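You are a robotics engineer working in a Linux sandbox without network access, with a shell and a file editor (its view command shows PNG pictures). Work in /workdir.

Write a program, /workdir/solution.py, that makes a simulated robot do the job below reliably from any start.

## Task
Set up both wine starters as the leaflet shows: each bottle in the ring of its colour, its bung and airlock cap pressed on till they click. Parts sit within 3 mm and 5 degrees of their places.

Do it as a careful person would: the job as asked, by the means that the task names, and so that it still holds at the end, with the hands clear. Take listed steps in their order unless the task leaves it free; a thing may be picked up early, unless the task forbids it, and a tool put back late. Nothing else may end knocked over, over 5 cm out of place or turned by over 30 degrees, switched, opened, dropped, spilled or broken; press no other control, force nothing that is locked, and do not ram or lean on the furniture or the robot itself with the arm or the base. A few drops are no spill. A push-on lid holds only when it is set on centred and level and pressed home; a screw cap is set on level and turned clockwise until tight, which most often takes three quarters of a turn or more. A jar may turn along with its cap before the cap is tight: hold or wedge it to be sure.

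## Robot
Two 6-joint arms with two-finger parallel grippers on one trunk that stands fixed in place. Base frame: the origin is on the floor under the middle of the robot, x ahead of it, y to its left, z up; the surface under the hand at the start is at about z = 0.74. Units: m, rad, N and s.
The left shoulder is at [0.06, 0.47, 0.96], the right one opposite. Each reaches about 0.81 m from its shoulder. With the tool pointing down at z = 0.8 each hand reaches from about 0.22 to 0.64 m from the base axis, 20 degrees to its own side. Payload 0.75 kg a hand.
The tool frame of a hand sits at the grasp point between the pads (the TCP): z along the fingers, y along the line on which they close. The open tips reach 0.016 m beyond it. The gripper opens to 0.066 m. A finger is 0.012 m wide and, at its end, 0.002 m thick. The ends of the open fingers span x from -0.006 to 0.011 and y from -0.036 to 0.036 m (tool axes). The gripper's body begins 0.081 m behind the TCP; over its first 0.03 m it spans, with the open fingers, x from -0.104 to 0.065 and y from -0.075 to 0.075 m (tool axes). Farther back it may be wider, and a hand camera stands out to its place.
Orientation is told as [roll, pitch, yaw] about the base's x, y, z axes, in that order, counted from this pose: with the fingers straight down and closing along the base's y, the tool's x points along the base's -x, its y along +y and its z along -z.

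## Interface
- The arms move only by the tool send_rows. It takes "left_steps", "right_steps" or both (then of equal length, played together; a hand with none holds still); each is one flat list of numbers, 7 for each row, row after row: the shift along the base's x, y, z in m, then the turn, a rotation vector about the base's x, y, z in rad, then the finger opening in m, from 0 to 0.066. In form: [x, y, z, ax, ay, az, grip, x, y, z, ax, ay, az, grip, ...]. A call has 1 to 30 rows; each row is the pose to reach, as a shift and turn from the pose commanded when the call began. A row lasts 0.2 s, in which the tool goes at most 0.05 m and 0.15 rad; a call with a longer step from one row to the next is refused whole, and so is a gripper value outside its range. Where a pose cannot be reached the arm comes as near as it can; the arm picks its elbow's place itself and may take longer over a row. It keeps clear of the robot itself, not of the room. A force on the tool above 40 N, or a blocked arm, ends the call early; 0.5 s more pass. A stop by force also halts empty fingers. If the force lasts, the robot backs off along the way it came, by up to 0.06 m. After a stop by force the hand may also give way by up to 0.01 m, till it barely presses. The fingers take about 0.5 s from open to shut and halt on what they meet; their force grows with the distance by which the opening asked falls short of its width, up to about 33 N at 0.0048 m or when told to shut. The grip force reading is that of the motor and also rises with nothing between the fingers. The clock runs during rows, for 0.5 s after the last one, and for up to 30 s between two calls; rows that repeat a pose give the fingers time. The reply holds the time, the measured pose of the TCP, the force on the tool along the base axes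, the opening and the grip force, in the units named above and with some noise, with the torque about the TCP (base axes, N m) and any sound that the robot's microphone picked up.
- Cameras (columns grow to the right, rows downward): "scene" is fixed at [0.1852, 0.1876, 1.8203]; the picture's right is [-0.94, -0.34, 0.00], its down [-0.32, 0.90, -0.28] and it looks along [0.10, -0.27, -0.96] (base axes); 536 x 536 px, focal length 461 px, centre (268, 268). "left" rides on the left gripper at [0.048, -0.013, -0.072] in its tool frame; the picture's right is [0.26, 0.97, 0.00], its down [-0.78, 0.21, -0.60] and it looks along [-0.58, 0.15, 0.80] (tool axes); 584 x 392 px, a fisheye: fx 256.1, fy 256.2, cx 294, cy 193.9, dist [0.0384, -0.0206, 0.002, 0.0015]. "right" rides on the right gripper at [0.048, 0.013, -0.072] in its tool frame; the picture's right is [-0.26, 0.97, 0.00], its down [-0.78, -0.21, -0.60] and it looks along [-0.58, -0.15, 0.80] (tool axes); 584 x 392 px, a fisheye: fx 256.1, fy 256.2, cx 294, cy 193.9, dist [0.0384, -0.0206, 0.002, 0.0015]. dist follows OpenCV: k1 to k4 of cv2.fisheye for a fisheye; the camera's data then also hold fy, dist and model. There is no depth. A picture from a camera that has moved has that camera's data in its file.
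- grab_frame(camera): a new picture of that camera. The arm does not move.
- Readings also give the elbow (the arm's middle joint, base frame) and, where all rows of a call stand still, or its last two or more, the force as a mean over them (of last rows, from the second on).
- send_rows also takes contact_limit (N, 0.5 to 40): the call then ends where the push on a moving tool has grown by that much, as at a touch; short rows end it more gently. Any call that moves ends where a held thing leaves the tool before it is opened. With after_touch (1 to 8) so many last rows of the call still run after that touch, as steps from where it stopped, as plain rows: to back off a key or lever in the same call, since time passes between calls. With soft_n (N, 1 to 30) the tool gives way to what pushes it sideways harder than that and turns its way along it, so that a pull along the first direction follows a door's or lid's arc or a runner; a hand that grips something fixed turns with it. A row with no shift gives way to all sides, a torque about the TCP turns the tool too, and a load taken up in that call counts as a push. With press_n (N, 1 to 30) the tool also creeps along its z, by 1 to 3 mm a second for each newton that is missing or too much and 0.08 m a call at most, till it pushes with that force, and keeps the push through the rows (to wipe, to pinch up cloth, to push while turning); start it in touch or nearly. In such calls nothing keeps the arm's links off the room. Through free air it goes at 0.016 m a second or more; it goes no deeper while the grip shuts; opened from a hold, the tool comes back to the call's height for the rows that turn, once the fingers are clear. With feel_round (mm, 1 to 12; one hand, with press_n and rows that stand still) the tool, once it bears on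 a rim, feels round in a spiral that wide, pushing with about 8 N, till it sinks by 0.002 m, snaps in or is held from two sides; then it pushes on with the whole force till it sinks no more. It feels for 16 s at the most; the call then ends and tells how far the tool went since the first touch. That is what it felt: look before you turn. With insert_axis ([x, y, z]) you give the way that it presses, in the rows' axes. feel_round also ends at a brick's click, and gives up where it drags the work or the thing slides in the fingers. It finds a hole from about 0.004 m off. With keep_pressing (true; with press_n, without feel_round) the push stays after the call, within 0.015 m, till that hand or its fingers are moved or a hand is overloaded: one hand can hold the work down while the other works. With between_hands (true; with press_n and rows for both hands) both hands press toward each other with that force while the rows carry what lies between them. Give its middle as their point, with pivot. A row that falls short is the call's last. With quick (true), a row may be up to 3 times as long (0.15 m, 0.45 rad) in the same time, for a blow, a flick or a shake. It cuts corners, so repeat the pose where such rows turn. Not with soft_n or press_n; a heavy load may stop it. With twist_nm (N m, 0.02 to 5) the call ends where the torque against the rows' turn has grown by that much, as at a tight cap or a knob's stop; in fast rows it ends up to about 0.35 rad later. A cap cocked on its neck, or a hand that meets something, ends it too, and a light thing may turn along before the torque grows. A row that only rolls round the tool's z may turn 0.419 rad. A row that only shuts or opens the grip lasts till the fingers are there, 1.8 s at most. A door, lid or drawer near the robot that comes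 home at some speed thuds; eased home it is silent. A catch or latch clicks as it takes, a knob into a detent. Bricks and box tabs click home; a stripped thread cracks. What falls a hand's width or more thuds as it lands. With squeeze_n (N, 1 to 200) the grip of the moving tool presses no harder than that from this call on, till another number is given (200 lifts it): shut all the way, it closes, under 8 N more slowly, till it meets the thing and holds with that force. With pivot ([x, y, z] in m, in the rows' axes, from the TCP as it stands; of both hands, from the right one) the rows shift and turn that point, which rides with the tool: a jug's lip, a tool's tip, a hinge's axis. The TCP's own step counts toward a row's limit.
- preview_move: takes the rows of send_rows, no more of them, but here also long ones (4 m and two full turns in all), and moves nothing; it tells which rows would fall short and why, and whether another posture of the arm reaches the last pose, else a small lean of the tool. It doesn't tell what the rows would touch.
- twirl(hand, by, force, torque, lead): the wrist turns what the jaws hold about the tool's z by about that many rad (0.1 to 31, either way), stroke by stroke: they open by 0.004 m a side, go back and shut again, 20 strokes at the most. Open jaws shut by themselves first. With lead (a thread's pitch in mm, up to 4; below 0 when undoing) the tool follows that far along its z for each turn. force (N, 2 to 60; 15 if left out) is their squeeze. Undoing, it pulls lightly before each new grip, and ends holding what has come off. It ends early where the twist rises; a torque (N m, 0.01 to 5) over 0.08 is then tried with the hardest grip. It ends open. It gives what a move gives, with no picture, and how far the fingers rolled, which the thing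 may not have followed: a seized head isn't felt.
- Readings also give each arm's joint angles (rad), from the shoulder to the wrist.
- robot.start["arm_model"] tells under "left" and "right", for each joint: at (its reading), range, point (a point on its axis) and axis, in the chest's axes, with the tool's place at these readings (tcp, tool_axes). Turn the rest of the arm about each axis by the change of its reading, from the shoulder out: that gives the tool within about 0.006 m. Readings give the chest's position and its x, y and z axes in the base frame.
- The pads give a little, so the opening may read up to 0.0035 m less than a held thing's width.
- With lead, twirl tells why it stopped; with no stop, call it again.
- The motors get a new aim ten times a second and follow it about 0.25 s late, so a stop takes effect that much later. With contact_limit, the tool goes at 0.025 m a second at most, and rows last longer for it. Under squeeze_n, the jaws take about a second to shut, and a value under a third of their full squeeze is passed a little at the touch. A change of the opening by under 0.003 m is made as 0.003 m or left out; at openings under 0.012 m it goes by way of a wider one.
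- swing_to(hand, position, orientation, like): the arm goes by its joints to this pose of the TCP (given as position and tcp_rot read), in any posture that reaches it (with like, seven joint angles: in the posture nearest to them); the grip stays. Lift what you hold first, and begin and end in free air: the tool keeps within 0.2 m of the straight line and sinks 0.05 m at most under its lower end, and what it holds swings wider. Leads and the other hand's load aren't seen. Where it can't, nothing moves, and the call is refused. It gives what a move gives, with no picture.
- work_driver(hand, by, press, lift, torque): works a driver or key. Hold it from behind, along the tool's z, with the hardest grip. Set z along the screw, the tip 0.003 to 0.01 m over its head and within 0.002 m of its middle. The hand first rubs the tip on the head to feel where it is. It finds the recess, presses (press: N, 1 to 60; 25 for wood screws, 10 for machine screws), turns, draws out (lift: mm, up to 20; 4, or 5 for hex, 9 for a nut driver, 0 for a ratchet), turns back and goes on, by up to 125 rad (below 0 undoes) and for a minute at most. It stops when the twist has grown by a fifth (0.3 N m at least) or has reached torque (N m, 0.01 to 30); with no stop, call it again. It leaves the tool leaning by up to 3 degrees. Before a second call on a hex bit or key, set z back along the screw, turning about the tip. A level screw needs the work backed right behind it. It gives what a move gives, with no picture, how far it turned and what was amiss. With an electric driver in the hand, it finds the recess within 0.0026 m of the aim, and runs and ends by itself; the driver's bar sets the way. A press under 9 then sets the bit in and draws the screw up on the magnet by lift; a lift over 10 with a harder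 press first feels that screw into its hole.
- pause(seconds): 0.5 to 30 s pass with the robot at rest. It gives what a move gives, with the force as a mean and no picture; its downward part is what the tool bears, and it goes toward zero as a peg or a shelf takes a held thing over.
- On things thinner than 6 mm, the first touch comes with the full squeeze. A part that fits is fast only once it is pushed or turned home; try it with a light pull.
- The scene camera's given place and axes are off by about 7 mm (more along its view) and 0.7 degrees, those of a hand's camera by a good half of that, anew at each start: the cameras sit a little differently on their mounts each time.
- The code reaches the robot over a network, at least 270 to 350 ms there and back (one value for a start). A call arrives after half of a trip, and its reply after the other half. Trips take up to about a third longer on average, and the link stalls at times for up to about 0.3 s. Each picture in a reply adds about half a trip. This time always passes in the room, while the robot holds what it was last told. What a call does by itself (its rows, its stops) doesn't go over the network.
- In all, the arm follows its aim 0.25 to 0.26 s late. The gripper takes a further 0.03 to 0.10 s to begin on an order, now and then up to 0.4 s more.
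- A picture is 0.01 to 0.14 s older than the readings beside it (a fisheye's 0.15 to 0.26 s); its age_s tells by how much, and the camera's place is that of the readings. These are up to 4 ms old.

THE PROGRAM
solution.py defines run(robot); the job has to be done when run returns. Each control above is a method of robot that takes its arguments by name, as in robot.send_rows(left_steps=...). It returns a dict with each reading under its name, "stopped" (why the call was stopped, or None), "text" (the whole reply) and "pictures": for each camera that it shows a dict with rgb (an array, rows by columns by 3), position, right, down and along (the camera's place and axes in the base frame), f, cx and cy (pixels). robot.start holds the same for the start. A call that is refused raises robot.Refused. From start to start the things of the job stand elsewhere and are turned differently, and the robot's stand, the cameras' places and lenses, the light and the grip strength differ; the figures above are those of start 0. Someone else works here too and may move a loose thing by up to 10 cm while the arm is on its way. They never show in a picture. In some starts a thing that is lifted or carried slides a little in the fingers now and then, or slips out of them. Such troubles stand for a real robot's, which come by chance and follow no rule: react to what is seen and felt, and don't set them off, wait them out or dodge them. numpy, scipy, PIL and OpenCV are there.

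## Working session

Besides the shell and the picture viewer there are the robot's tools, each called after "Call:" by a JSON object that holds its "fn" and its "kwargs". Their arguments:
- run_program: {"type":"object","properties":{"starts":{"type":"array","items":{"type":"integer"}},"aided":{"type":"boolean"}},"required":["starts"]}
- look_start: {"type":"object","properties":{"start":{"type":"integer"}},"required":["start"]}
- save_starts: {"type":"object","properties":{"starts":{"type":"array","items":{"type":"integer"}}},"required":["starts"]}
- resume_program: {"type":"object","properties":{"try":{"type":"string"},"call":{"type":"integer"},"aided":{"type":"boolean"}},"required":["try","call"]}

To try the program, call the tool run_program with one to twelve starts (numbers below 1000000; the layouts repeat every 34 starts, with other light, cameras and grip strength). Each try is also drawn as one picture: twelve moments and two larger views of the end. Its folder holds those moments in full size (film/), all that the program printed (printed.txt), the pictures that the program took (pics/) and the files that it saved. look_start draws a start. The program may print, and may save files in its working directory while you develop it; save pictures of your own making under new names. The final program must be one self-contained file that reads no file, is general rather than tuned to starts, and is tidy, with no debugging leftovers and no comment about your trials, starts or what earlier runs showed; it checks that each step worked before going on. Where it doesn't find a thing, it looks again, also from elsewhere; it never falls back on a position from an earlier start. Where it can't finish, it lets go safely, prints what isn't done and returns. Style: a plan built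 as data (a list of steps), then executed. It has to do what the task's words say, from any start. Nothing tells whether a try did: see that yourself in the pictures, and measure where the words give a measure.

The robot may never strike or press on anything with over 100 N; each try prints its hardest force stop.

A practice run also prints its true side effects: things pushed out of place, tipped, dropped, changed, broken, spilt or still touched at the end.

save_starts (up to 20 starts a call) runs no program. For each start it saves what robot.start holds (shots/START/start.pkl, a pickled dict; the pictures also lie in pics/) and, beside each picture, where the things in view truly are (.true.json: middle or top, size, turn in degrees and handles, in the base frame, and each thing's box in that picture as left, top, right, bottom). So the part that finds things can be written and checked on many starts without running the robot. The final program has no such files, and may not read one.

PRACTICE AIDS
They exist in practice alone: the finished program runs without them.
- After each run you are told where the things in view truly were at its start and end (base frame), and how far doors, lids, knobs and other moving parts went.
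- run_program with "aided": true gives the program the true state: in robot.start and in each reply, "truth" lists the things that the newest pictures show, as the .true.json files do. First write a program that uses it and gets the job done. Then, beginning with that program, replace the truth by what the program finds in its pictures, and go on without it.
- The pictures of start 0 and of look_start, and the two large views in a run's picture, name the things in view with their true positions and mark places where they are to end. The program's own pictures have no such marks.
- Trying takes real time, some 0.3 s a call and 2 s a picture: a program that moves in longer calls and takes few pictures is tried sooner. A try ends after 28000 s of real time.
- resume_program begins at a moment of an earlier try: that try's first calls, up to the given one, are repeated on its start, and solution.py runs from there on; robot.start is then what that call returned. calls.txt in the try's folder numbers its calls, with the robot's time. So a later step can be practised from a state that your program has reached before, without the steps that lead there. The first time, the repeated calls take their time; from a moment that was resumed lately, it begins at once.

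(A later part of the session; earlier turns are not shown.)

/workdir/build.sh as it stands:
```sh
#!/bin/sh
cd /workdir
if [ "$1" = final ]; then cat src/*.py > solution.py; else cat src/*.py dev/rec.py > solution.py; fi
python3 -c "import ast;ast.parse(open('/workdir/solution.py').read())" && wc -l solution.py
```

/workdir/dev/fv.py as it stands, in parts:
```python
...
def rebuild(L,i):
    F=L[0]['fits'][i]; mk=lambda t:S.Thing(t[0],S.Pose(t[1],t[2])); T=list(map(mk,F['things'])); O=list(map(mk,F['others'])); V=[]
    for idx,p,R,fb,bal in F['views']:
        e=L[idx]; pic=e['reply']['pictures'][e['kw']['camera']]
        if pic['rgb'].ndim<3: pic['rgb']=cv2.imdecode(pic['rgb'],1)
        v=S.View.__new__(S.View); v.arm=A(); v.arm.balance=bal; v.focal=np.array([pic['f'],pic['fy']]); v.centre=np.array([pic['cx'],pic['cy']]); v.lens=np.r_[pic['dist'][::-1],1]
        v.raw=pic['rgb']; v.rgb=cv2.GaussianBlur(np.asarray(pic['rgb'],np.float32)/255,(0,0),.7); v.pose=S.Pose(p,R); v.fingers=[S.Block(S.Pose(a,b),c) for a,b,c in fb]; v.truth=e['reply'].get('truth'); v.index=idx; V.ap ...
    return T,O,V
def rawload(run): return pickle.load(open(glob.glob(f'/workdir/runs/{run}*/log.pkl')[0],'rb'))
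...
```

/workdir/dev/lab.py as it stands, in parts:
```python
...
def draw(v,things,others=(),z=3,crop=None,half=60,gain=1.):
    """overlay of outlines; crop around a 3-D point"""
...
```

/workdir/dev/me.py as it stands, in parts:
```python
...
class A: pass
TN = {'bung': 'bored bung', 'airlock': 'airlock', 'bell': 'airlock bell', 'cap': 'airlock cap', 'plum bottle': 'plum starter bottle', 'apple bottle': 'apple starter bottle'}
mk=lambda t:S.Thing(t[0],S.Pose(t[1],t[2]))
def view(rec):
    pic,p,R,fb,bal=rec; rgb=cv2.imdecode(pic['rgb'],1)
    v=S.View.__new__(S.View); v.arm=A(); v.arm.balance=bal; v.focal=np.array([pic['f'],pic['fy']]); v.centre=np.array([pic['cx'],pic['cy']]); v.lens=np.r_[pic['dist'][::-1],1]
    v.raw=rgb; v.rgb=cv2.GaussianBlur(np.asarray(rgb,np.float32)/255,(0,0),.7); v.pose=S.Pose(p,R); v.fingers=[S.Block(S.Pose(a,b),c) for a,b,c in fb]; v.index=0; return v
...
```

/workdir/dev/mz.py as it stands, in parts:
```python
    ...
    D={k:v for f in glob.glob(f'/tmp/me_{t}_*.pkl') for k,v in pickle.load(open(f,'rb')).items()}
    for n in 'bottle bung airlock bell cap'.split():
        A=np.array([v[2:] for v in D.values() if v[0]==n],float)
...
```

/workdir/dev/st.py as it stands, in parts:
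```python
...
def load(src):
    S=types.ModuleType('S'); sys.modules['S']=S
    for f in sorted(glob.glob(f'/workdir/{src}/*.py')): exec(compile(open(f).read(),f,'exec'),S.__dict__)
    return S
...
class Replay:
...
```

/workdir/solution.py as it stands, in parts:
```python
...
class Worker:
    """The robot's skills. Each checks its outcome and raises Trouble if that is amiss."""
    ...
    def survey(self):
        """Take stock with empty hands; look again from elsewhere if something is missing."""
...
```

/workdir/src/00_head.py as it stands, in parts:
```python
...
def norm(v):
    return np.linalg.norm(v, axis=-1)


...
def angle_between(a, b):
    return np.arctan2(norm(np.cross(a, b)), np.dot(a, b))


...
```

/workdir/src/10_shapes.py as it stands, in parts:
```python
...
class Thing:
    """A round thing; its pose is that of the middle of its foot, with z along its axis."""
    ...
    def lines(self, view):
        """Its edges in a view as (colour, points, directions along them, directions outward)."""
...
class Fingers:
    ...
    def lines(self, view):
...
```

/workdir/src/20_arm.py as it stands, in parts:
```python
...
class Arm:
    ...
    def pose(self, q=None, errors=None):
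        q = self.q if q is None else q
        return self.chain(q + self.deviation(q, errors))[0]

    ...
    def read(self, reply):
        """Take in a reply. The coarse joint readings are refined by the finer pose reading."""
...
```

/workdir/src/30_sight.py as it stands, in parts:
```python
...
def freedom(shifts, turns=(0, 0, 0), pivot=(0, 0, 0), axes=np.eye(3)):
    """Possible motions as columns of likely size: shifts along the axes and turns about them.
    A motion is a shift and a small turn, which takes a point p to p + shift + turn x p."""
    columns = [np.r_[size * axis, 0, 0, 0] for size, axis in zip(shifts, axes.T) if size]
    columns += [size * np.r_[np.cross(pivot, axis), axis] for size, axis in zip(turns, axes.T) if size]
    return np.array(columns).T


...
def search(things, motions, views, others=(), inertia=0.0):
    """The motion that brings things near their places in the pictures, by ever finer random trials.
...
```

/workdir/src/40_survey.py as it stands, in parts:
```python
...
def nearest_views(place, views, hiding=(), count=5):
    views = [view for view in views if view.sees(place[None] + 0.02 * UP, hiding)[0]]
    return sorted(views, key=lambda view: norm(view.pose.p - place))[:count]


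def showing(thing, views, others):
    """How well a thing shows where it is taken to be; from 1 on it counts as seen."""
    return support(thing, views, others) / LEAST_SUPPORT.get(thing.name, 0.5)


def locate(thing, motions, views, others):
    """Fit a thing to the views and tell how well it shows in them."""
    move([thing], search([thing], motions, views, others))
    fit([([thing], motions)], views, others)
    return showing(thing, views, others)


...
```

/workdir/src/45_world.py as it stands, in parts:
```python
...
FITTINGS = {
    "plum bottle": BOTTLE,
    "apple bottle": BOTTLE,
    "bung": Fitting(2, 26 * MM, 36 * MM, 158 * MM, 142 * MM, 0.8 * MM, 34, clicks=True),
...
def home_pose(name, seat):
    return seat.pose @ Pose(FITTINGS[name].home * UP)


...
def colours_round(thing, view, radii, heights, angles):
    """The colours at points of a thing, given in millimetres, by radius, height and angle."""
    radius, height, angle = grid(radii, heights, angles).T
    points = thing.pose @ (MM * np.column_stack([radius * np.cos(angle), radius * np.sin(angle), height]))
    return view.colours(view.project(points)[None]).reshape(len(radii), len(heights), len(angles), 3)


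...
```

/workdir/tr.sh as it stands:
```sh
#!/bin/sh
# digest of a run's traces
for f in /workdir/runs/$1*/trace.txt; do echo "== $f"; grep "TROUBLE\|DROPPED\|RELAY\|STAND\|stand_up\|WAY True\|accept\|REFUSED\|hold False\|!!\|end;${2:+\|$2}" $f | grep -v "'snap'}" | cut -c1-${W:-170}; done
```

```bash
cd /workdir/dev && cat > sv.py <<'E'
"""sv.py src runs...: first survey of recorded runs against the truth"""
from st import *
S=load(sys.argv[1]); np.set_printoptions(precision=1,suppress=True,linewidth=200)
TN = {'bung': 'bored bung', 'airlock': 'airlock', 'bell': 'airlock bell', 'cap': 'airlock cap', 'plum bottle': 'plum starter bottle', 'apple bottle': 'apple starter bottle'}
for f in sorted(g for p in sys.argv[2:] for g in glob.glob(f'/workdir/runs/{p}/log.pkl')):
    L=pickle.load(open(f,'rb')); R=Replay(L,10**6); w=S.Worker(R); V=[]; t0=w.tour; w.tour=lambda v:V.extend(t0(v)) or V
    try: w.survey()
    except (End,S.Trouble) as e: print(f,'END',repr(e)); continue
    T=[t for e in L[:R.i+1] for t in e.get('reply',{}).get('truth') or []]; out=[]
    for t in w.world.loose:
        d=min(S.norm(np.array(u['centre'])-t.middle) for u in T if u['name']==TN[t.name])*1e3
        out.append(f"{t.name[:3]}{d:.0f}/{S.showing(t,S.nearest_views(t.middle,V,w.world.furniture),w.world.things):.1f}")
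    print(f.split('/')[-2],len(out),*out,flush=True)
E
(python3 sv.py src '033*' '031*' > /tmp/a.txt 2>&1 & python3 sv.py src '032*' '029*' > /tmp/b.txt 2>&1; wait); cat /tmp/a.txt /tmp/b.txt
```

```text
031_start23 10 plu9/2.1 app5/2.1 bun5/1.9 bun8/1.9 air6/1.8 air7/1.7 bel5/1.8 bel8/1.8 cap5/2.0 cap3/2.0
031_start26 10 plu5/2.1 app4/2.0 bun4/1.9 bun5/1.9 air3/1.8 air2/1.8 bel4/1.6 bel2/1.5 cap4/2.0 cap4/1.8
031_start27 10 plu4/2.1 app4/1.8 bun6/2.0 bun5/1.8 air6/1.9 air7/1.8 bel7/1.7 bel5/1.5 cap7/2.0 cap6/1.9
031_start29 10 plu5/2.4 app6/2.0 bun4/2.0 bun3/1.8 air5/1.8 air7/1.6 bel7/1.7 bel4/1.6 cap6/1.9 cap6/1.9
031_start31 10 plu5/2.3 app5/2.1 bun4/1.9 bun5/1.9 air6/2.0 air5/1.9 bel5/1.5 bel5/1.5 cap6/2.0 cap5/2.0
031_start33 10 plu5/1.8 app4/2.0 bun5/1.9 bun5/1.8 air4/1.7 air4/1.6 bel4/1.7 bel4/1.5 cap5/1.9 cap5/1.7
033_start43 10 plu3/2.1 app3/2.0 bun2/2.0 bun3/1.9 air2/1.9 air2/1.8 bel3/1.7 bel3/1.6 cap2/1.9 cap2/1.9
033_start45 10 plu2/2.2 app2/2.2 bun1/1.9 bun1/1.9 air2/1.9 air2/1.7 bel1/1.6 bel2/1.5 cap2/2.0 cap1/1.9
033_start46 10 plu10/2.4 app8/2.1 bun7/1.9 bun7/1.9 air7/1.9 air8/1.5 bel6/1.5 bel5/1.5 cap6/1.9 cap6/1.9
033_start49 10 plu7/2.2 app5/2.0 bun4/1.9 bun4/1.8 air9/1.7 air11/1.4 bel9/1.7 bel7/1.6 cap8/1.9 cap7/1.9
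033_start51 10 plu2/2.0 app3/2.3 bun2/1.9 bun2/1.9 air3/1.8 air2/1.7 bel2/1.7 bel1/1.6 cap1/1.9 cap2/1.8
033_start54 10 plu3/1.7 app4/1.8 bun3/1.9 bun3/1.8 air3/1.7 air3/1.5 bel2/1.6 bel3/1.6 cap3/2.0 cap3/1.9
033_start55 10 plu4/2.1 app4/2.5 bun5/1.9 bun4/1.9 air7/1.8 air7/1.7 bel4/1.6 bel4/1.5 cap6/2.0 cap6/2.0
033_start56 10 plu4/2.2 app5/2.3 bun3/2.0 bun2/1.9 air3/1.9 air2/1.9 bel1/1.8 bel3/1.7 cap3/1.9 cap1/1.9
029_start10 10 plu5/2.1 app5/2.0 bun6/1.9 bun6/1.9 air7/1.8 air6/1.7 bel6/1.5 bel6/1.5 cap7/2.0 cap6/1.8
029_start14 10 plu2/2.2 app4/2.2 bun3/1.9 bun3/1.8 air3/1.7 air2/1.6 bel3/1.6 bel2/1.5 cap2/1.9 cap2/1.9
029_start16 10 plu2/2.2 app4/2.0 bun3/2.0 bun3/1.9 air4/1.6 air6/1.6 bel2/1.6 bel3/1.6 cap3/1.9 cap2/1.8
029_start19 10 plu3/2.0 app4/2.2 bun2/2.0 bun4/1.9 air4/1.9 air6/1.7 bel5/1.6 bel2/1.5 cap5/2.0 cap4/1.8
029_start2 10 plu5/2.2 app7/2.0 bun6/1.9 bun4/1.9 air3/1.8 air3/1.8 bel3/1.6 bel3/1.5 cap4/2.0 cap3/2.0
029_start25 10 plu7/2.1 app3/2.0 bun6/1.9 bun5/1.7 air5/1.9 air6/1.6 bel5/1.7 bel5/1.7 cap4/2.0 cap6/1.9
029_start5 10 plu2/2.2 app4/2.4 bun3/2.0 bun3/1.9 air5/1.8 air5/1.7 bel6/1.6 bel7/1.3 cap3/1.9 cap6/1.8
029_start8 10 plu5/1.7 app7/2.2 bun7/2.0 bun5/1.8 air7/1.9 air6/1.7 bel5/1.7 bel6/1.7 cap6/1.9 cap6/1.9
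032_start18 10 plu9/2.2 app10/2.0 bun8/1.9 bun8/1.9 air9/1.9 air9/1.8 bel8/1.6 bel8/1.6 cap8/1.9 cap9/1.9
032_start26 10 plu5/2.1 app4/2.1 bun4/1.9 bun5/1.9 air3/1.8 air2/1.8 bel2/1.6 bel3/1.6 cap4/1.9 cap3/1.8
032_start37 10 plu4/2.3 app4/2.1 bun5/1.9 bun6/1.7 air4/1.9 air5/1.7 bel4/1.8 bel4/1.7 cap3/2.0 cap4/1.7
032_start38 10 plu3/2.0 app3/2.0 bun1/1.9 bun1/1.8 air2/1.9 air3/1.7 bel1/1.7 bel1/1.5 cap0/1.9 cap1/1.8
032_start41 10 plu5/1.9 app5/2.1 bun5/1.8 bun4/1.8 air4/1.8 air4/1.7 bel4/1.7 bel4/1.6 cap4/1.9 cap4/1.7
032_start47 10 plu8/2.2 app9/2.0 bun7/2.0 bun8/1.9 air7/1.8 air7/1.8 bel7/1.7 bel7/1.6 cap7/2.0 cap7/1.9
```

```bash
cd /workdir && ./build.sh && rm -rf src_bak7 && cp -r src src_bak7
```

```text
2128 solution.py
```

Call:
{"fn": "run_program", "kwargs": {"starts": [46,34,35,36,39,40,44,48], "aided": true}}

```text
start 46: the program ran to its end; ended at 1408 s after 733 calls; force stops 0; side effects: none; picture: runs/034_start46/film.png
truly, at the start (base frame, m): bottle board middle [0.536, 0.022, 0.756], turned 12.0 degrees; plum starter bottle middle [0.604, 0.387, 0.819], turned 145.0 degrees; airlock middle [0.733, -0.32, 0.779], turned 3.0 degrees; airlock bell middle [0.455, -0.102, 0.755], turned -23.0 degrees; apple starter bottle middle [0.603, 0.226, 0.819], turned -144.0 degrees; airlock middle [0.477, -0.239, 0.779], turned -111.0 degrees; airlock bell middle [0.323, 0.039, 0.755], turned 95.0 degrees; bored bung middle [0.349, 0.223, 0.754], turned -21.0 degrees; airlock cap middle [0.525, -0.14, 0.746], turned 47.0 degrees; bored bung middle [0.43, 0.228, 0.754], turned -19.0 degrees; airlock cap middle [0.402, -0.311, 0.746], turned -143.0 degrees; drilled block middle [0.585, -0.275, 0.754], turned -90.0 degrees
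truly, at the end (base frame, m): bottle board middle [0.536, 0.021, 0.756], turned 12.0 degrees; plum starter bottle middle [0.467, 0.009, 0.833], turned 106.0 degrees; airlock middle [0.468, 0.009, 0.941], turned 40.0 degrees; airlock bell middle [0.47, 0.01, 0.952], turned -93.0 degrees; apple starter bottle middle [0.603, 0.039, 0.833], turned 177.0 degrees; airlock middle [0.605, 0.038, 0.94], turned -70.0 degrees; airlock bell middle [0.39, 0.087, 0.755], turned 94.0 degrees; bored bung middle [0.467, 0.009, 0.911], turned 90.0 degrees; airlock cap middle [0.605, 0.038, 0.977], turned 156.0 degrees; bored bung middle [0.604, 0.039, 0.911], turned -136.0 degrees; airlock cap middle [0.469, 0.009, 0.977], turned 7.0 degrees
Trouble with the airlock at the yellow ring: the airlock is not where it was
Trouble with the bell at the yellow ring: the bell is not where it was
Both wine starters are set up.

start 34: the program ran to its end; ended at 1182 s after 633 calls; force stops 0; side effects: none; picture: runs/034_start34/film.png
truly, at the start (base frame, m): bottle board middle [0.399, -0.058, 0.756], turned 28.0 degrees; plum starter bottle middle [0.45, 0.349, 0.819], turned 39.0 degrees; airlock middle [0.286, -0.235, 0.779], turned -111.0 degrees; airlock bell middle [0.464, 0.117, 0.755], turned 177.0 degrees; apple starter bottle middle [0.409, 0.231, 0.819], turned -175.0 degrees; airlock middle [0.464, -0.456, 0.758], turned 16.0 degrees; airlock bell middle [0.345, -0.317, 0.755], turned -178.0 degrees; bored bung middle [0.233, 0.11, 0.754], turned 120.0 degrees; airlock cap middle [0.269, -0.4, 0.746], turned -110.0 degrees; bored bung middle [0.606, 0.183, 0.754], turned 100.0 degrees; airlock cap middle [0.625, -0.126, 0.746], turned 101.0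 degrees; drilled block middle [0.45, -0.309, 0.754], turned -76.0 degrees
truly, at the end (base frame, m): bottle board middle [0.4, -0.058, 0.756], turned 28.0 degrees; plum starter bottle middle [0.337, -0.089, 0.833], turned -11.0 degrees; airlock middle [0.459, -0.021, 0.94], turned -178.0 degrees; airlock bell middle [0.458, -0.022, 0.951], turned -121.0 degrees; apple starter bottle middle [0.459, -0.021, 0.833], turned 175.0 degrees; airlock middle [0.337, -0.089, 0.94], turned 105.0 degrees; airlock bell middle [0.338, -0.089, 0.951], turned -57.0 degrees; bored bung middle [0.337, -0.089, 0.91], turned -110.0 degrees; airlock cap middle [0.337, -0.089, 0.976], turned 31.0 degrees; bored bung middle [0.459, -0.021, 0.911], turned 98.0 degrees; airlock cap middle [0.459, -0.021, 0.976], turned 101.0 degrees; drilled block middle [0.45, -0.309, 0.754], turned -76.0 degrees
Both wine starters are set up.

start 35: the program ran to its end; ended at 1173 s after 639 calls; force stops 0; side effects: none; picture: runs/034_start35/film.png
truly, at the start (base frame, m): bottle board middle [0.515, -0.031, 0.756], turned -110.0 degrees; plum starter bottle middle [0.42, 0.267, 0.819], turned -11.0 degrees; airlock middle [0.402, -0.28, 0.779], turned 32.0 degrees; airlock bell middle [0.286, -0.017, 0.755], turned 49.0 degrees; apple starter bottle middle [0.498, 0.403, 0.819], turned 25.0 degrees; airlock middle [0.238, -0.406, 0.779], turned 42.0 degrees; airlock bell middle [0.267, -0.077, 0.755], turned 79.0 degrees; bored bung middle [0.435, 0.169, 0.754], turned -88.0 degrees; airlock cap middle [0.253, -0.144, 0.746], turned 91.0 degrees; bored bung middle [0.328, 0.206, 0.754], turned 88.0 degrees; airlock cap middle [0.633, -0.305, 0.746], turned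 149.0 degrees; drilled block middle [0.485, -0.275, 0.754], turned -90.0 degrees
truly, at the end (base frame, m): bottle board middle [0.516, -0.031, 0.756], turned -110.0 degrees; plum starter bottle middle [0.544, 0.035, 0.833], turned 7.0 degrees; airlock middle [0.544, 0.034, 0.94], turned 122.0 degrees; airlock bell middle [0.544, 0.033, 0.951], turned 138.0 degrees; apple starter bottle middle [0.494, -0.098, 0.833], turned 85.0 degrees; airlock middle [0.494, -0.099, 0.94], turned -59.0 degrees; airlock bell middle [0.494, -0.101, 0.951], turned -3.0 degrees; bored bung middle [0.494, -0.098, 0.911], turned -27.0 degrees; airlock cap middle [0.544, 0.033, 0.976], turned 152.0 degrees; bored bung middle [0.544, 0.034, 0.911], turned -145.0 degrees; airlock cap middle [0.495, -0.1, 0.977], turned -150.0 degrees
Both wine starters are set up.

start 36: the program ran to its end; ended at 1173 s after 647 calls; force stops 0; side effects: none; picture: runs/034_start36/film.png
truly, at the start (base frame, m): bottle board middle [0.45, -0.039, 0.756], turned -90.0 degrees; plum starter bottle middle [0.576, -0.048, 0.819], turned -46.0 degrees; airlock middle [0.384, -0.244, 0.779], turned -25.0 degrees; airlock bell middle [0.295, -0.277, 0.755], turned -5.0 degrees; apple starter bottle middle [0.414, 0.367, 0.819], turned -13.0 degrees; airlock middle [0.236, -0.252, 0.779], turned 113.0 degrees; airlock bell middle [0.278, -0.144, 0.755], turned 39.0 degrees; bored bung middle [0.603, 0.137, 0.754], turned -8.0 degrees; airlock cap middle [0.396, -0.358, 0.746], turned 20.0 degrees; bored bung middle [0.29, 0.129, 0.754], turned 67.0 degrees; airlock cap middle [0.411, -0.446, 0.746], turned 136.0 degrees; drilled block middle [0.485, -0.325, 0.754],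 turned -90.0 degrees
truly, at the end (base frame, m): bottle board middle [0.45, -0.039, 0.756], turned -90.0 degrees; plum starter bottle middle [0.456, 0.031, 0.833], turned -36.0 degrees; airlock middle [0.456, 0.032, 0.94], turned -115.0 degrees; airlock bell middle [0.456, -0.107, 0.951], turned -105.0 degrees; apple starter bottle middle [0.455, -0.108, 0.833], turned 55.0 degrees; airlock middle [0.455, -0.108, 0.94], turned 12.0 degrees; airlock bell middle [0.455, 0.032, 0.951], turned 82.0 degrees; bored bung middle [0.456, 0.031, 0.911], turned 1.0 degrees; airlock cap middle [0.456, 0.032, 0.976], turned 139.0 degrees; bored bung middle [0.455, -0.108, 0.911], turned 26.0 degrees; airlock cap middle [0.455, -0.107, 0.977], turned 47.0 degrees; drilled block middle [0.485, -0.325, 0.754], turned -90.0 degrees
Both wine starters are set up.

start 39: the program ran to its end; ended at 1303 s after 739 calls; force stops 2, the hardest at 40 N; side effects: none; picture: runs/034_start39/film.png
truly, at the start (base frame, m): bottle board middle [0.453, 0.029, 0.756], turned -89.0 degrees; plum starter bottle middle [0.368, 0.302, 0.819], turned 18.0 degrees; airlock middle [0.558, -0.121, 0.779], turned -160.0 degrees; airlock bell middle [0.302, -0.339, 0.755], turned -165.0 degrees; apple starter bottle middle [0.6, 0.017, 0.819], turned -158.0 degrees; airlock middle [0.428, -0.156, 0.779], turned 133.0 degrees; airlock bell middle [0.397, -0.316, 0.755], turned -112.0 degrees; bored bung middle [0.546, 0.264, 0.754], turned -89.0 degrees; airlock cap middle [0.318, -0.04, 0.746], turned 15.0 degrees; bored bung middle [0.29, 0.045, 0.754], turned 57.0 degrees; airlock cap middle [0.62, -0.193, 0.746], turned 48.0 degrees; drilled block middle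 [0.535, -0.275, 0.754], turned -90.0 degrees
truly, at the end (base frame, m): bottle board middle [0.453, 0.029, 0.756], turned -88.0 degrees; plum starter bottle middle [0.456, 0.098, 0.833], turned -4.0 degrees; airlock middle [0.456, 0.098, 0.94], turned 168.0 degrees; airlock bell middle [0.461, -0.042, 0.951], turned 127.0 degrees; apple starter bottle middle [0.461, -0.041, 0.833], turned -119.0 degrees; airlock middle [0.461, -0.041, 0.94], turned -175.0 degrees; airlock bell middle [0.454, 0.097, 0.951], turned -3.0 degrees; bored bung middle [0.456, 0.098, 0.911], turned -31.0 degrees; airlock cap middle [0.456, 0.098, 0.976], turned 65.0 degrees; bored bung middle [0.461, -0.041, 0.911], turned -2.0 degrees; airlock cap middle [0.461, -0.04, 0.976], turned 98.0 degrees
Trouble with the apple bottle at the yellow ring: the left arm was stopped in row 5 (left hand): the force on the tool passed its limit at 40 N (the readings are from after the stop); the commanded pose is now the measured one
Both wine starters are set up.

start 40: the program ran to its end; ended at 1181 s after 641 calls; force stops 0; side effects: none; picture: runs/034_start40/film.png
truly, at the start (base frame, m): bottle board middle [0.521, -0.04, 0.756], turned 156.0 degrees; plum starter bottle middle [0.621, 0.196, 0.819], turned 126.0 degrees; airlock middle [0.609, -0.42, 0.783], turned -19.0 degrees; airlock bell middle [0.392, -0.197, 0.755], turned -63.0 degrees; apple starter bottle middle [0.387, 0.395, 0.819], turned -42.0 degrees; airlock middle [0.53, -0.216, 0.779], turned 142.0 degrees; airlock bell middle [0.317, -0.152, 0.755], turned -141.0 degrees; bored bung middle [0.426, 0.196, 0.754], turned -32.0 degrees; airlock cap middle [0.322, -0.066, 0.746], turned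 16.0 degrees; bored bung middle [0.461, 0.132, 0.754], turned -5.0 degrees; airlock cap middle [0.468, -0.339, 0.746], turned 126.0 degrees; drilled block middle [0.576, -0.364, 0.754], turned -91.0 degrees
truly, at the end (base frame, m): bottle board middle [0.521, -0.04, 0.756], turned 156.0 degrees; plum starter bottle middle [0.583, -0.074, 0.833], turned 146.0 degrees; airlock middle [0.584, -0.073, 0.94], turned 53.0 degrees; airlock bell middle [0.587, -0.072, 0.951], turned 177.0 degrees; apple starter bottle middle [0.456, -0.016, 0.833], turned -53.0 degrees; airlock middle [0.456, -0.016, 0.94], turned -149.0 degrees; airlock bell middle [0.455, -0.017, 0.951], turned -21.0 degrees; bored bung middle [0.456, -0.016, 0.91], turned -155.0 degrees; airlock cap middle [0.456, -0.016, 0.976], turned 106.0 degrees; bored bung middle [0.584, -0.074, 0.911], turned 101.0 degrees; airlock cap middle [0.585, -0.072, 0.977], turned -103.0 degrees
Both wine starters are set up.

start 44: the program ran to its end; ended at 1202 s after 636 calls; force stops 0; side effects: none; picture: runs/034_start44/film.png
truly, at the start (base frame, m): bottle board middle [0.393, 0.014, 0.756], turned -82.0 degrees; plum starter bottle middle [0.534, 0.185, 0.819], turned 15.0 degrees; airlock middle [0.482, -0.169, 0.779], turned 176.0 degrees; airlock bell middle [0.267, -0.155, 0.755], turned 45.0 degrees; apple starter bottle middle [0.408, 0.32, 0.819], turned 12.0 degrees; airlock middle [0.307, -0.34, 0.779], turned 67.0 degrees; airlock bell middle [0.535, -0.091, 0.755], turned -53.0 degrees; bored bung middle [0.237, 0.29, 0.754], turned 102.0 degrees; airlock cap middle [0.219, 0.034, 0.746], turned 138.0 degrees; bored bung middle [0.245, 0.103, 0.754], turned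 -178.0 degrees; airlock cap middle [0.533, -0.325, 0.746], turned 47.0 degrees; drilled block middle [0.435, -0.275, 0.754], turned -90.0 degrees
truly, at the end (base frame, m): bottle board middle [0.394, 0.013, 0.756], turned -82.0 degrees; plum starter bottle middle [0.388, 0.083, 0.833], turned -4.0 degrees; airlock middle [0.388, 0.083, 0.94], turned 113.0 degrees; airlock bell middle [0.407, -0.056, 0.951], turned -65.0 degrees; apple starter bottle middle [0.408, -0.055, 0.833], turned -58.0 degrees; airlock middle [0.408, -0.055, 0.94], turned -152.0 degrees; airlock bell middle [0.389, 0.081, 0.952], turned -83.0 degrees; bored bung middle [0.388, 0.083, 0.911], turned 174.0 degrees; airlock cap middle [0.388, 0.082, 0.976], turned -82.0 degrees; bored bung middle [0.408, -0.055, 0.911], turned -119.0 degrees; airlock cap middle [0.408, -0.055, 0.976], turned -13.0 degrees; drilled block middle [0.435, -0.275, 0.754], turned -90.0 degrees
Both wine starters are set up.

start 48: the program ran to its end; ended at 1246 s after 685 calls; force stops 0; side effects: none; picture: runs/034_start48/film.png
truly, at the start (base frame, m): bottle board middle [0.392, 0.055, 0.756], turned 103.0 degrees; plum starter bottle middle [0.615, 0.08, 0.819], turned 142.0 degrees; airlock middle [0.517, -0.14, 0.779], turned 125.0 degrees; airlock bell middle [0.287, -0.187, 0.755], turned -2.0 degrees; apple starter bottle middle [0.587, 0.197, 0.819], turned 170.0 degrees; airlock middle [0.65, -0.245, 0.779], turned 8.0 degrees; airlock bell middle [0.54, -0.069, 0.755], turned 173.0 degrees; bored bung middle [0.566, 0.282, 0.754], turned 134.0 degrees; airlock cap middle [0.365, -0.269, 0.746], turned 133.0 degrees; bored bung middle [0.443, 0.266, 0.754],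 turned -9.0 degrees; airlock cap middle [0.437, -0.416, 0.746], turned -97.0 degrees; drilled block middle [0.535, -0.275, 0.754], turned -90.0 degrees
truly, at the end (base frame, m): bottle board middle [0.392, 0.055, 0.756], turned 103.0 degrees; plum starter bottle middle [0.405, -0.014, 0.833], turned 132.0 degrees; airlock middle [0.374, 0.123, 0.94], turned 84.0 degrees; airlock bell middle [0.403, -0.018, 0.951], turned -113.0 degrees; apple starter bottle middle [0.374, 0.123, 0.833], turned 149.0 degrees; airlock middle [0.404, -0.015, 0.94], turned 35.0 degrees; airlock bell middle [0.375, 0.123, 0.951], turned 154.0 degrees; bored bung middle [0.374, 0.123, 0.91], turned 147.0 degrees; airlock cap middle [0.374, 0.123, 0.976], turned -87.0 degrees; bored bung middle [0.405, -0.014, 0.911], turned 91.0 degrees; airlock cap middle [0.404, -0.015, 0.976], turned 73.0 degrees
Trouble with the bung at the yellow ring: the bung is not where it was
Both wine starters are set up.
```

```bash
cd /workdir && ./tr.sh 034 | grep -v accept; grep -n -A28 "TROUBLE in find_again : the bell" runs/034_start46/trace.txt | cut -c1-330; grep -h "peek red" runs/034*/trace.txt
```

```text
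== /workdir/runs/034_start34/trace.txt
[633 1182s] end; cpu 35
== /workdir/runs/034_start35/trace.txt
[639 1173s] end; cpu 33
== /workdir/runs/034_start36/trace.txt
[647 1173s] end; cpu 34
== /workdir/runs/034_start39/trace.txt
[126 220s]    !! {'stopped': 'stopped in row 3 (left hand): the force on the tool passed its limit at 40 N (the readings are from after the stop); the commanded pose is n
[128 223s]    !! {'stopped': 'stopped in row 5 (left hand): the force on the tool passed its limit at 40 N (the readings are from after the stop); the commanded pose is n
[129 224s] TROUBLE in seat : the left arm was stopped in row 5 (left hand): the force on the tool passed its limit at 40 N (the readings are from after the stop); the com
[739 1303s] end; cpu 39
== /workdir/runs/034_start40/trace.txt
[166 303s]   move cost 0.6 RELAY to [350.  40. 740.] z1.0
[641 1181s] end; cpu 38
== /workdir/runs/034_start44/trace.txt
[636 1202s] end; cpu 35
== /workdir/runs/034_start46/trace.txt
[341 613s]   move cost 0.6 RELAY to [350. 130. 740.] z1.0
[377 694s] TROUBLE in find_again : the airlock is not where it was
[540 1010s] TROUBLE in find_again : the bell is not where it was
[644 1208s]   move cost 2.4 RELAY to [320. 100. 740.] z1.0
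[733 1408s] end; cpu 83
== /workdir/runs/034_start48/trace.txt
[222 402s] TROUBLE in find_again : the bung is not where it was
[685 1246s] end; cpu 38
426:[540 1010s] TROUBLE in find_again : the bell is not where it was
427-[540 1010s] survey
428-[540 1010s]   withdraw
429-[542 1018s]   tour
430-[586 1092s] stock purple ring[471,7,753] plum bottle[470,4,754] bung[472,3,896] airlock[472,3,901] bell[473,3,936] yellow ring[609,35,754] apple bottle[607,33,754] bung[609,32,896] airlock[609,32,901] bell[395,84,739] cap[528,-145,740] cap[404,-316,739]
431-[590 1104s]     fit 86 airlock:1.8
432-[590 1104s]   peek red 1.0 
433-[590 1104s]   home? bell [-0. -0. -0.] tilt0.0
434-[590 1104s]   accept
435-[590 1104s]   choose
436-[590 1104s]   move cost 1.7 seats
437-[590 1104s] PICK cap right cost 1.4 pitch 35 [ 403.7 -316.1  739.3]
438-[595 1120s]     fit 87 cap:2.0
439-[595 1120s]   found [ 403.4 -317.1  736.7] tilt1.1
440-[598 1124s]     fit 88 cap:2.0
441-[598 1124s]   found [ 404.  -316.8  737.3] tilt2.0
442-[598 1124s]   WAY False cap fit 88 tilt 2 true 0
443-[601 1128s]     fit 89 cap:1.9
444-[601 1128s]   found [ 404.  -316.8  737.5] tilt1.7
445-[602 1130s]       step miss [ 0.6 -0.6 -1.1]
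446-[603 1131s]       step miss [0.7 0.6 0.2]
447-[604 1132s]       step miss [0.3 0.3 0.1]
448-[608 1138s]     fit 90 cap:1.9
449-[608 1138s]   hold True pad-on-part h10.0 r1.6 tilt1.3 gap41.4 true [-1.9  5.4  2.5] tilt 0
450-[611 1143s]     fit 91 cap:2.0
451-[611 1143s]   hold True pad-on-part h9.8 r1.3 tilt1.4 gap41.4 true [-2.9  5.9  1.8] tilt 0
452-[611 1143s]   seat
453-[614 1159s]   watch
454-[617 1164s]     fit 92 cap:1.9
[450 845s]   peek red 1.0 TRUE [ 1.  0. 11.] err [-1.  -0.1 -0.5]
[515 961s]   peek red 1.0 TRUE [ 1.  0. 11.] err [-1.  -0.2 -0.5]
[461 849s]   peek red 1.0 TRUE [ 1. -1. 11.] err [-0.8  0.7 -0.5]
[518 955s]   peek red 1.0 TRUE [ 0. -1. 11.] err [ 0.1  0.8 -0.5]
[477 858s]   peek red 1.0 TRUE [-1.  0. 11.] err [ 0.9  0.  -0.5]
[535 965s]   peek red 1.0 TRUE [ 2.  1. 11.] err [-1.7 -0.8 -0.5]
[560 982s]   peek red 1.0 TRUE [-1. -1. 11.] err [ 1.1  0.9 -0.5]
[621 1089s]   peek red 1.0 TRUE [ 0. -1. 11.] err [ 0.1  1.1 -0.5]
[474 873s]   peek red 1.0 TRUE [ 3.  1. 10.] err [-2.8 -0.8  0.5]
[534 979s]   peek red 1.0 TRUE [-1. -1. 11.] err [ 1.   1.  -0.5]
[455 849s]   peek red 1.0 TRUE [ 0. -1. 11.] err [ 0.2  0.8 -0.5]
[520 970s]   peek red 1.0 TRUE [-1. -1. 11.] err [ 1.   0.9 -0.5]
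[531 989s]   peek red 1.0 TRUE [ 1. -1. 11.] err [-0.7  0.8 -0.5]
[590 1104s]   peek red 1.0 
[505 912s]   peek red 1.0 TRUE [-1. -3. 11.] err [ 1.1  2.7 -0.5]
[571 1024s]   peek red 1.0 TRUE [ 0. -1. 11.] err [ 0.   0.9 -0.5]
```

```bash
cd /workdir/dev && cat b3.py; python3 b5.py '034*' | tail -24; python3 b7.py '034*'
```

```text
from fv import *
import re
def peeks(pattern):
    for f in sorted(glob.glob(f'/workdir/runs/{pattern}/trace.txt')):
        run=f.split('/')[-2]; lines=open(f).read().split('\n'); L=None
        for i,l in enumerate(lines):
            m=re.search(r'peek red 1.0 TRUE \[(.*?)\]',l)
            if m:
                L=L or rawload(run); n=int(re.search(r'fit (\d+)',lines[i-1]).group(1))
                T,O,V=rebuild(L,n); yield run,n,T[0],V[0],np.array(m.group(1).split(),float)
if __name__=='__main__':
    ims=[]
    for run,n,a,v,t in peeks(sys.argv[1]):
        c=a.pose@(a.height*S.UP); half=int(.022/S.norm(c-v.pose.p)*256)
        im=cv2.resize(draw(v,[],z=130/half,crop=c,half=half),(260,260)); cv2.putText(im,f'{run[4:]} {t[:2]} d{S.norm(c-v.pose.p):.2f}',(2,14),0,.45,(255,255,0),1); ims.append(im)
    n=6; ims=ims[:18]; ims+=[0*ims[0]]*(-len(ims)%n)
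    cv2.imwrite('/workdir/v/m.png',np.vstack([np.hstack(ims[i:i+n]) for i in range(0,len(ims),n)]))
034 34 r [34.3 -1.  -0.2 -0.3  0.7 -0.8  0.6  0.6  0.8  0.4 -0.   2.   1.   4. ]
034 34 l [40.3 -0.8  0.3  0.9 -0.3  1.4  0.2  0.6  0.8  0.2 -0.2  2.   1.  13. ]
034 35 l [39.9 -0.7 -0.1  0.5 -0.3  1.4 -0.2  1.4 -0.2  0.9 -0.2  2.   1.  11. ]
034 35 r [33.5 -1.   0.2 -0.1 -0.2 -0.6  0.8 -0.6  0.8 -1.   0.5  2.   1.   8. ]
034 36 l [37.1 -1.1 -0.1  0.1 -0.1 -1.4 -0.1 -0.7 -0.7 -0.8 -0.   0.   1.   6. ]
034 36 r [32.  -1.2  0.   0.4  0.9  0.7  0.7  2.1  0.8  0.7  0.2  3.   2.   5. ]
034 39 r [60.  -1.  -0.   0.3 -0.2  0.  -0.  -1.4  0.3 -1.7 -0.7  3.   1.   9. ]
034 39 r [37.4 -1.6  0.  -0.1  0.5 -0.8  0.7 -0.8  0.7 -0.5  0.5  3.   1.   5. ]
034 40 r [41.2 -1.   0.2  1.1 -0.4  1.4 -0.4  3.1  0.6  2.3 -0.1  5.   1.   5. ]
034 40 r [36.8 -1.   0.2 -0.3  0.7 -1.4 -0.1 -1.4 -0.1 -1.  -0.2  0.   0.  11. ]
034 44 r [45.4 -1.2 -0.4  0.3 -0.9 -1.4 -0.4 -0.9  0.5 -0.5  0.1  2.   2.   7. ]
034 44 r [36.1 -1.3 -0.3  0.2  0.5 -1.4 -0.1 -1.4 -0.1 -1.  -0.7  1.   0.   5. ]
034 46 r [33.8 -1.   0.4 -0.5 -0.8 -0.9  2.  -0.1  1.4  0.1  1.5  2.   2.   5. ]
034 48 r [36.7 -1.3 -0.3  0.4  0.2 -1.4 -0.2 -3.   1.1 -2.7  0.3  2.   2.   4. ]
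034 48 r [45.2 -0.9 -0.1 -0.2 -0.1 -0.9  0.5 -0.9  0.5 -0.4  0.5  1.   0.   7. ]
pitch est(2) measerr(2) pre(2) post(2) peek(2) tilts steps
[39.31 -1.07 -0.01  0.18  0.01 -0.41  0.27 -0.22  0.47 -0.34  0.1   2.    1.07  7.  ]
[6.71 0.21 0.23 0.43 0.52 1.06 0.62 1.5  0.54 1.14 0.52 1.21 0.68 2.73]
pre-est [0.66 0.28] [0.97 0.53]
post-pre [0.19 0.2 ] [0.92 0.52]
peek-est [0.73 0.11] [1.09 0.47]
peek-pre [ 0.07 -0.17] [0.87 0.38]
034 34 [1. 0.] [1. 0.] d0.0  82(1,1) 76(1,1) 72(1,1) 71(1,1) 71(1,1) 70(0,1) 70(1,1) 70(1,1) 70(0,1) 69(0,0)
034 34 [ 0. -1.] [-1. -1.] d1.0  80(2,2) 81(2,2) 78(3,2) 82(1,2) 79(2,2) 82(1,2) 81(0,3) 80(1,2) 82(1,3) 78(1,2) 70(1,1) 71(1,2) 71(1,2) 70(1,
034 35 [ 1. -1.] [ 1. -1.] d0.0  77(1,2) 78(2,1) 81(1,1) 82(1,1) 82(2,1) 80(2,1) 78(0,2) 82(2,1) 81(2,1) 79(1,1) 73(0,2) 71(1,2) 70(2,2) 70(1,
034 35 [ 0. -1.] [ 0. -1.] d0.0  82(1,2) 80(1,2) 80(1,2) 76(1,2) 72(1,1) 71(1,2) 71(1,2) 71(1,2) 70(1,2) 69(1,1)
034 36 [-1.  0.] [-1.  0.] d0.0  81(1,1) 77(1,1) 72(1,1) 71(1,1) 70(1,1) 70(1,1) 70(0,1) 69(1,1)
034 36 [2. 1.] [1. 1.] d1.0  81(1,1) 77(2,1) 72(3,1) 71(2,1) 70(2,1) *70(1,1) 70(2,1) 69(1,1)
034 39 [-1. -1.] [-2. -1.] d1.0  81(1,0) 81(1,0) 81(1,0) 81(1,1) 79(1,1) 77(0,1) 73(0,0) 71(1,0) 71(1,0) 71(1,0) 70(1,0) 70(1,0) 69(0,0)
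034 39 [ 0. -1.] [ 0. -1.] d0.0  82(1,1) 82(1,1) 80(0,1) 82(1,1) 82(1,1) 78(1,0) 79(0,0) 81(1,1) 75(1,0) 73(0,0) 71(1,0) 71(0,0) 70(1,1) 70(1,
034 40 [3. 1.] [3. 1.] d0.0  80(2,2) 79(2,1) 76(1,2) 74(1,2) 71(1,2) 70(2,2) 70(1,2) *71(1,2) *71(1,2) 70(1,1)
034 40 [-1. -1.] [-1. -1.] d0.0  81(0,1) 78(0,1) 75(0,1) 70(1,1) 70(0,1) *70(1,1) 70(0,1) 70(1,1) 69(1,1)
034 44 [ 0. -1.] [ 1. -1.] d1.0  81(0,1) 81(1,1) 78(2,1) 73(0,1) 70(1,1) 70(1,1) 70(1,1) 70(1,1) *71(1,1) *70(1,1) 69(0,1)
034 44 [-1. -1.] [-1. -1.] d0.0  81(1,1) 77(1,1) 73(0,1) 71(1,1) 71(1,1) 70(1,1) 70(0,1) 70(1,1) 69(1,0)
034 46 [ 1. -1.] [2. 1.] d2.2  80(1,1) 74(2,1) 74(1,1) *70(0,1) 70(1,1) 70(1,1) 70(1,1) 69(1,1)
034 48 [-1. -3.] [-1. -3.] d0.0  81(2,2) 78(2,2) 75(1,2) 72(1,2) 70(1,2) 70(1,2) 70(1,2) 70(1,2) 70(2,2) 69(1,2)
034 48 [ 1. -1.] [ 0. -1.] d1.0  82(1,1) 80(0,0) 81(1,0) 79(0,1) 81(0,1) 81(1,1) 78(1,1) 77(1,1) 71(0,0) 71(0,0) 70(1,0) 70(1,0) 70(0,0) 70(0,
```

```bash
cd /workdir/dev && cat > pk.py <<'E'
from fv import *
ims=[]
for a in sys.argv[1:]:
    run,n=a.split(':'); L=rawload(run); T,O,V=rebuild(L,int(n)); a_,v=T[0],V[0]
    c=a_.pose@(a_.height*S.UP); half=int(.028/S.norm(c-v.pose.p)*256); bell=S.Thing('bell',S.home_pose('bell',a_))
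    def redness(*radii):
        r,g,b=S.colours_round(bell,v,radii,[bell.height/S.MM],np.arange(36)*10*S.DEG).T
        return np.median((r-g)/(r+g+b))
    print(a,'dip',np.degrees(S.angle_between(v.pose.p-c,S.UP)).round(),S.norm(c-v.pose.p).round(2),[round(float(redness(r)),3) for r in range(0,14)])
    for th in ([],[a_,bell]):
        im=cv2.resize(draw(v,th,z=200/half,crop=c,half=half),(400,400)); cv2.putText(im,a,(2,14),0,.5,(255,255,0),1); ims.append(im)
n=4; ims+=[0*ims[0]]*(-len(ims)%n)
cv2.imwrite('/workdir/v/m.png',np.vstack([np.hstack(ims[i:i+n]) for i in range(0,len(ims),n)]))
E
grep -B1 "peek red" ../runs/034_start46/trace.txt ../runs/034_start40/trace.txt ../runs/034_start48/trace.txt| grep fit
```

```text
../runs/034_start46/trace.txt-[531 989s]     fit 83 airlock:2.4
../runs/034_start46/trace.txt-[590 1104s]     fit 86 airlock:1.8
../runs/034_start40/trace.txt-[474 873s]     fit 81 airlock:1.7
../runs/034_start40/trace.txt-[534 979s]     fit 92 airlock:2.3
../runs/034_start48/trace.txt-[505 912s]     fit 79 airlock:2.5
../runs/034_start48/trace.txt-[571 1024s]     fit 90 airlock:2.4
```

```bash
cd /workdir/dev && python3 pk.py 034_start46:83 034_start46:86 034_start40:81 034_start48:79
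```

```text
034_start46:83 dip 2.0 0.15 [0.001, 0.001, 0.001, 0.0, 0.0, 0.0, 0.0, 0.001, 0.0, 0.0, 0.002, 0.016, 0.019, 0.014]
034_start46:86 dip 25.0 0.15 [-0.014, -0.014, -0.013, -0.011, -0.008, -0.004, -0.003, 0.002, 0.005, 0.006, 0.003, -0.004, -0.006, -0.014]
034_start40:81 dip 11.0 0.15 [0.0, -0.001, -0.002, -0.003, -0.003, -0.003, -0.003, -0.003, -0.002, -0.001, 0.007, 0.016, 0.01, -0.004]
034_start48:79 dip 5.0 0.15 [0.001, -0.0, 0.0, -0.001, -0.001, -0.0, -0.001, -0.001, -0.0, 0.002, 0.005, 0.043, 0.098, 0.126]
```

View /workdir/v/m.png

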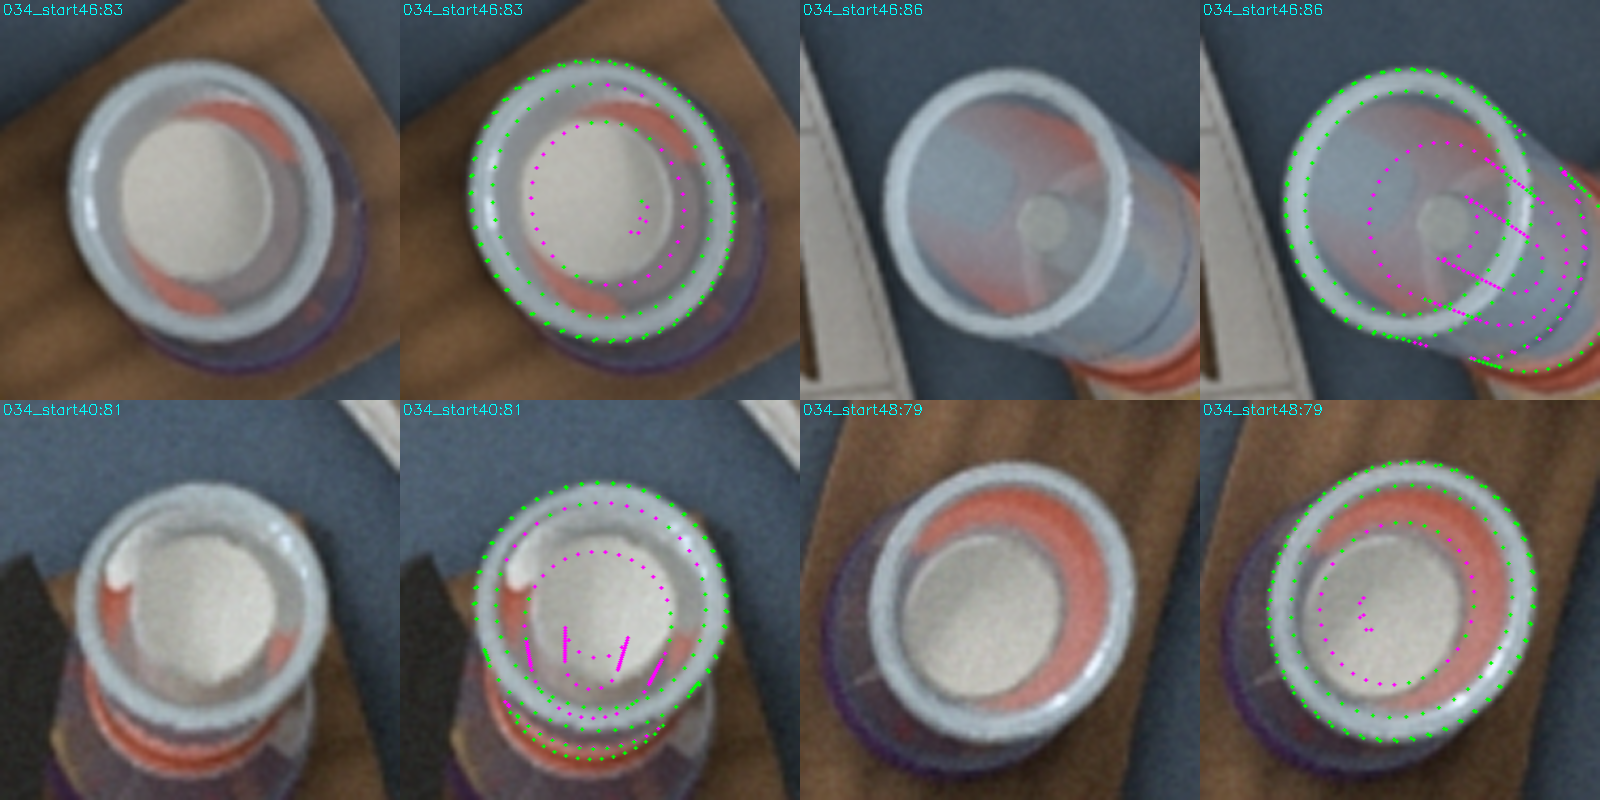

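```bash
cd /workdir/dev && cat > pk2.py <<'E'
from fv import *
import re
OUT=[]
for f in sorted(glob.glob('/workdir/runs/0[123]*/trace.txt')):
    run=f.split('/')[-2]; lines=open(f).read().split('\n'); L=None
    for i,l in enumerate(lines):
        if 'peek red' in l and 'fit' in lines[i-1]:
            try: L=L or rawload(run)
            except Exception: break
            n=int(re.search(r'fit (\d+)',lines[i-1]).group(1)); T,O,V=rebuild(L,n); a,v=T[0],V[0]
            if v.truth is None: continue
            has=any(t['name']=='airlock bell' and S.norm(np.subtract(t['centre'],a.middle))<.03 for t in v.truth)
            F=L[0]['fits'][n]; idx,p,R,fb,bal=F['views'][0]; pic=dict(L[idx]['reply']['pictures'][L[idx]['kw']['camera']]); pic['rgb']=cv2.imencode('.png',pic['rgb'])[1]
            OUT.append((run,n,has,F['things'][0],(pic,p,R,fb,bal)))
pickle.dump(OUT,open('peeks.pkl','wb')); print(len(OUT),sum(o[2] for o in OUT))
E
python3 pk2.py; cat > pk3.py <<'E'
from me import *
rows=[]; ims=[]
for run,n,has,a,rec in pickle.load(open('peeks.pkl','rb')):
    a=mk(a); v=view(rec); S.locate(a,S.freedom([.002]*3),[v],()); c=a.pose@(a.height*S.UP); bell=S.Thing('bell',S.home_pose('bell',a))
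    C=S.colours_round(bell,v,(1,3,5,6,7),[bell.height/S.MM],np.arange(36)*10*S.DEG).reshape(-1,3); r,g,b=C.T; s=C.sum(1)
    rim=np.median(S.colours_round(a,v,[16],[77.4],np.arange(36)*10*S.DEG).reshape(-1,3),0)
    red=(r-g)/s; blue=(b-g)/s; q=lambda x:np.subtract(*np.percentile(x,[90,10]))
    dip=np.degrees(S.angle_between(v.pose.p-c,S.UP))
    rows.append((has,dip,S.norm(c-v.pose.p)*100,q(red)*100,q(red-blue)*100,np.median(s)/rim.sum(),np.percentile(s,10)/rim.sum(),S.showing(bell,[v],()),run,n))
    if not has or dip>22:
        half=int(.026/S.norm(c-v.pose.p)*256); im=cv2.resize(draw(v,[],z=100/half,crop=c,half=half),(200,200)); cv2.putText(im,f'{run[:3]}{run[9:]} {has} {dip:.0f}',(2,14),0,.45,(255,255,0),1); ims.append(im)
for h in (True,False):
    A=np.array([r[1:8] for r in rows if r[0]==h]); print(h,len(A)); print(np.percentile(A,[0,2,50,98,100],axis=0))
for r in rows:
    if not r[0] or r[3]>1.2: print(r[0],r[8],r[9],np.array(r[1:8]))
n=8; ims=ims[:40]; ims+=[0*ims[0]]*(-len(ims)%n)
cv2.imwrite('/workdir/v/m.png',np.vstack([np.hstack(ims[i:i+n]) for i in range(0,len(ims),n)]))
E
python3 pk3.py
```

```text
134 112
True 112
[[ 2.04 14.49  0.13  0.13  0.8   0.75  0.24]
 [ 2.82 14.62  0.17  0.18  0.82  0.78  0.31]
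 [ 4.06 14.91  0.38  0.82  1.06  0.93  0.69]
 [17.64 17.87  1.9   3.56  1.2   1.02  1.79]
 [25.68 18.08  2.62  7.07  1.28  1.05  1.79]]
False 22
[[ 1.9  14.27  2.82  2.77  0.76  0.7   0.  ]
 [ 2.43 14.37  2.85  2.84  0.76  0.7   0.09]
 [ 4.48 14.92  3.52  3.69  0.81  0.72  0.34]
 [21.64 16.92 11.26  6.49  0.96  0.75  0.85]
 [24.58 18.19 14.95  6.61  1.    0.75  0.87]]
False 022_start0 54 [ 4.4  14.82  4.37  4.82  0.78  0.73  0.38]
False 022_start0 64 [ 3.96 14.98  3.87  4.21  0.78  0.72  0.63]
False 022_start1 54 [17.52 14.96  6.16  6.33  0.84  0.74  0.37]
True 022_start1 63 [17.86 14.92  1.52  3.1   1.05  0.88  0.41]
False 022_start1 64 [ 3.7  14.59  4.01  4.38  0.79  0.74  0.32]
True 022_start1 73 [ 4.02 14.73  2.62  6.07  1.12  0.96  0.57]
True 024_start13 80 [ 4.05 14.78  2.33  7.07  1.    0.93  0.55]
False 024_start3 68 [10.47 14.62  3.23  2.93  0.81  0.72  0.3 ]
True 027_start20 69 [ 3.95 14.82  1.77  2.4   1.08  0.97  0.84]
False 027_start23 94 [12.16 14.5   5.86  6.14  0.79  0.7   0.25]
False 027_start32 77 [ 3.54 14.9   3.53  3.56  0.81  0.73  0.87]
False 028_start22 132 [ 5.63 14.92  3.15  3.51  0.88  0.72  0.23]
False 028_start22 135 [ 5.96 14.93  3.12  3.41  0.83  0.72  0.35]
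False 028_start22 138 [ 4.94 14.8   3.    3.34  0.85  0.73  0.21]
False 028_start22 158 [ 4.01 14.94  3.07  3.35  0.87  0.71  0.29]
False 028_start24 131 [ 3.32 14.96  2.89  2.92  0.82  0.74  0.49]
False 028_start24 154 [ 3.9  14.74  2.82  2.77  0.83  0.74  0.32]
False 028_start24 171 [ 4.1  18.19  3.9   3.46  0.79  0.72  0.47]
False 028_start30 108 [ 4.55 15.14  3.52  3.82  0.79  0.74  0.35]
False 029_start25 78 [ 3.83 14.91  3.38  4.28  0.9   0.75  0.34]
False 031_start23 88 [11.47 14.96  5.6   5.55  0.77  0.7   0.33]
False 031_start26 85 [ 1.9  14.79 14.95  6.61  1.    0.7   0.  ]
True 032_start26 86 [ 3.46 14.69  1.94  2.63  1.13  0.92  0.61]
False 032_start37 111 [17.57 14.27  4.75  5.42  0.85  0.72  0.49]
False 032_start41 85 [10.71 15.16  5.24  4.82  0.76  0.71  0.43]
False 033_start56 66 [ 3.17 15.07  3.39  3.26  0.78  0.72  0.84]
False 034_start46 86 [24.58 15.02  3.17  3.14  0.8   0.75  0.33]
```

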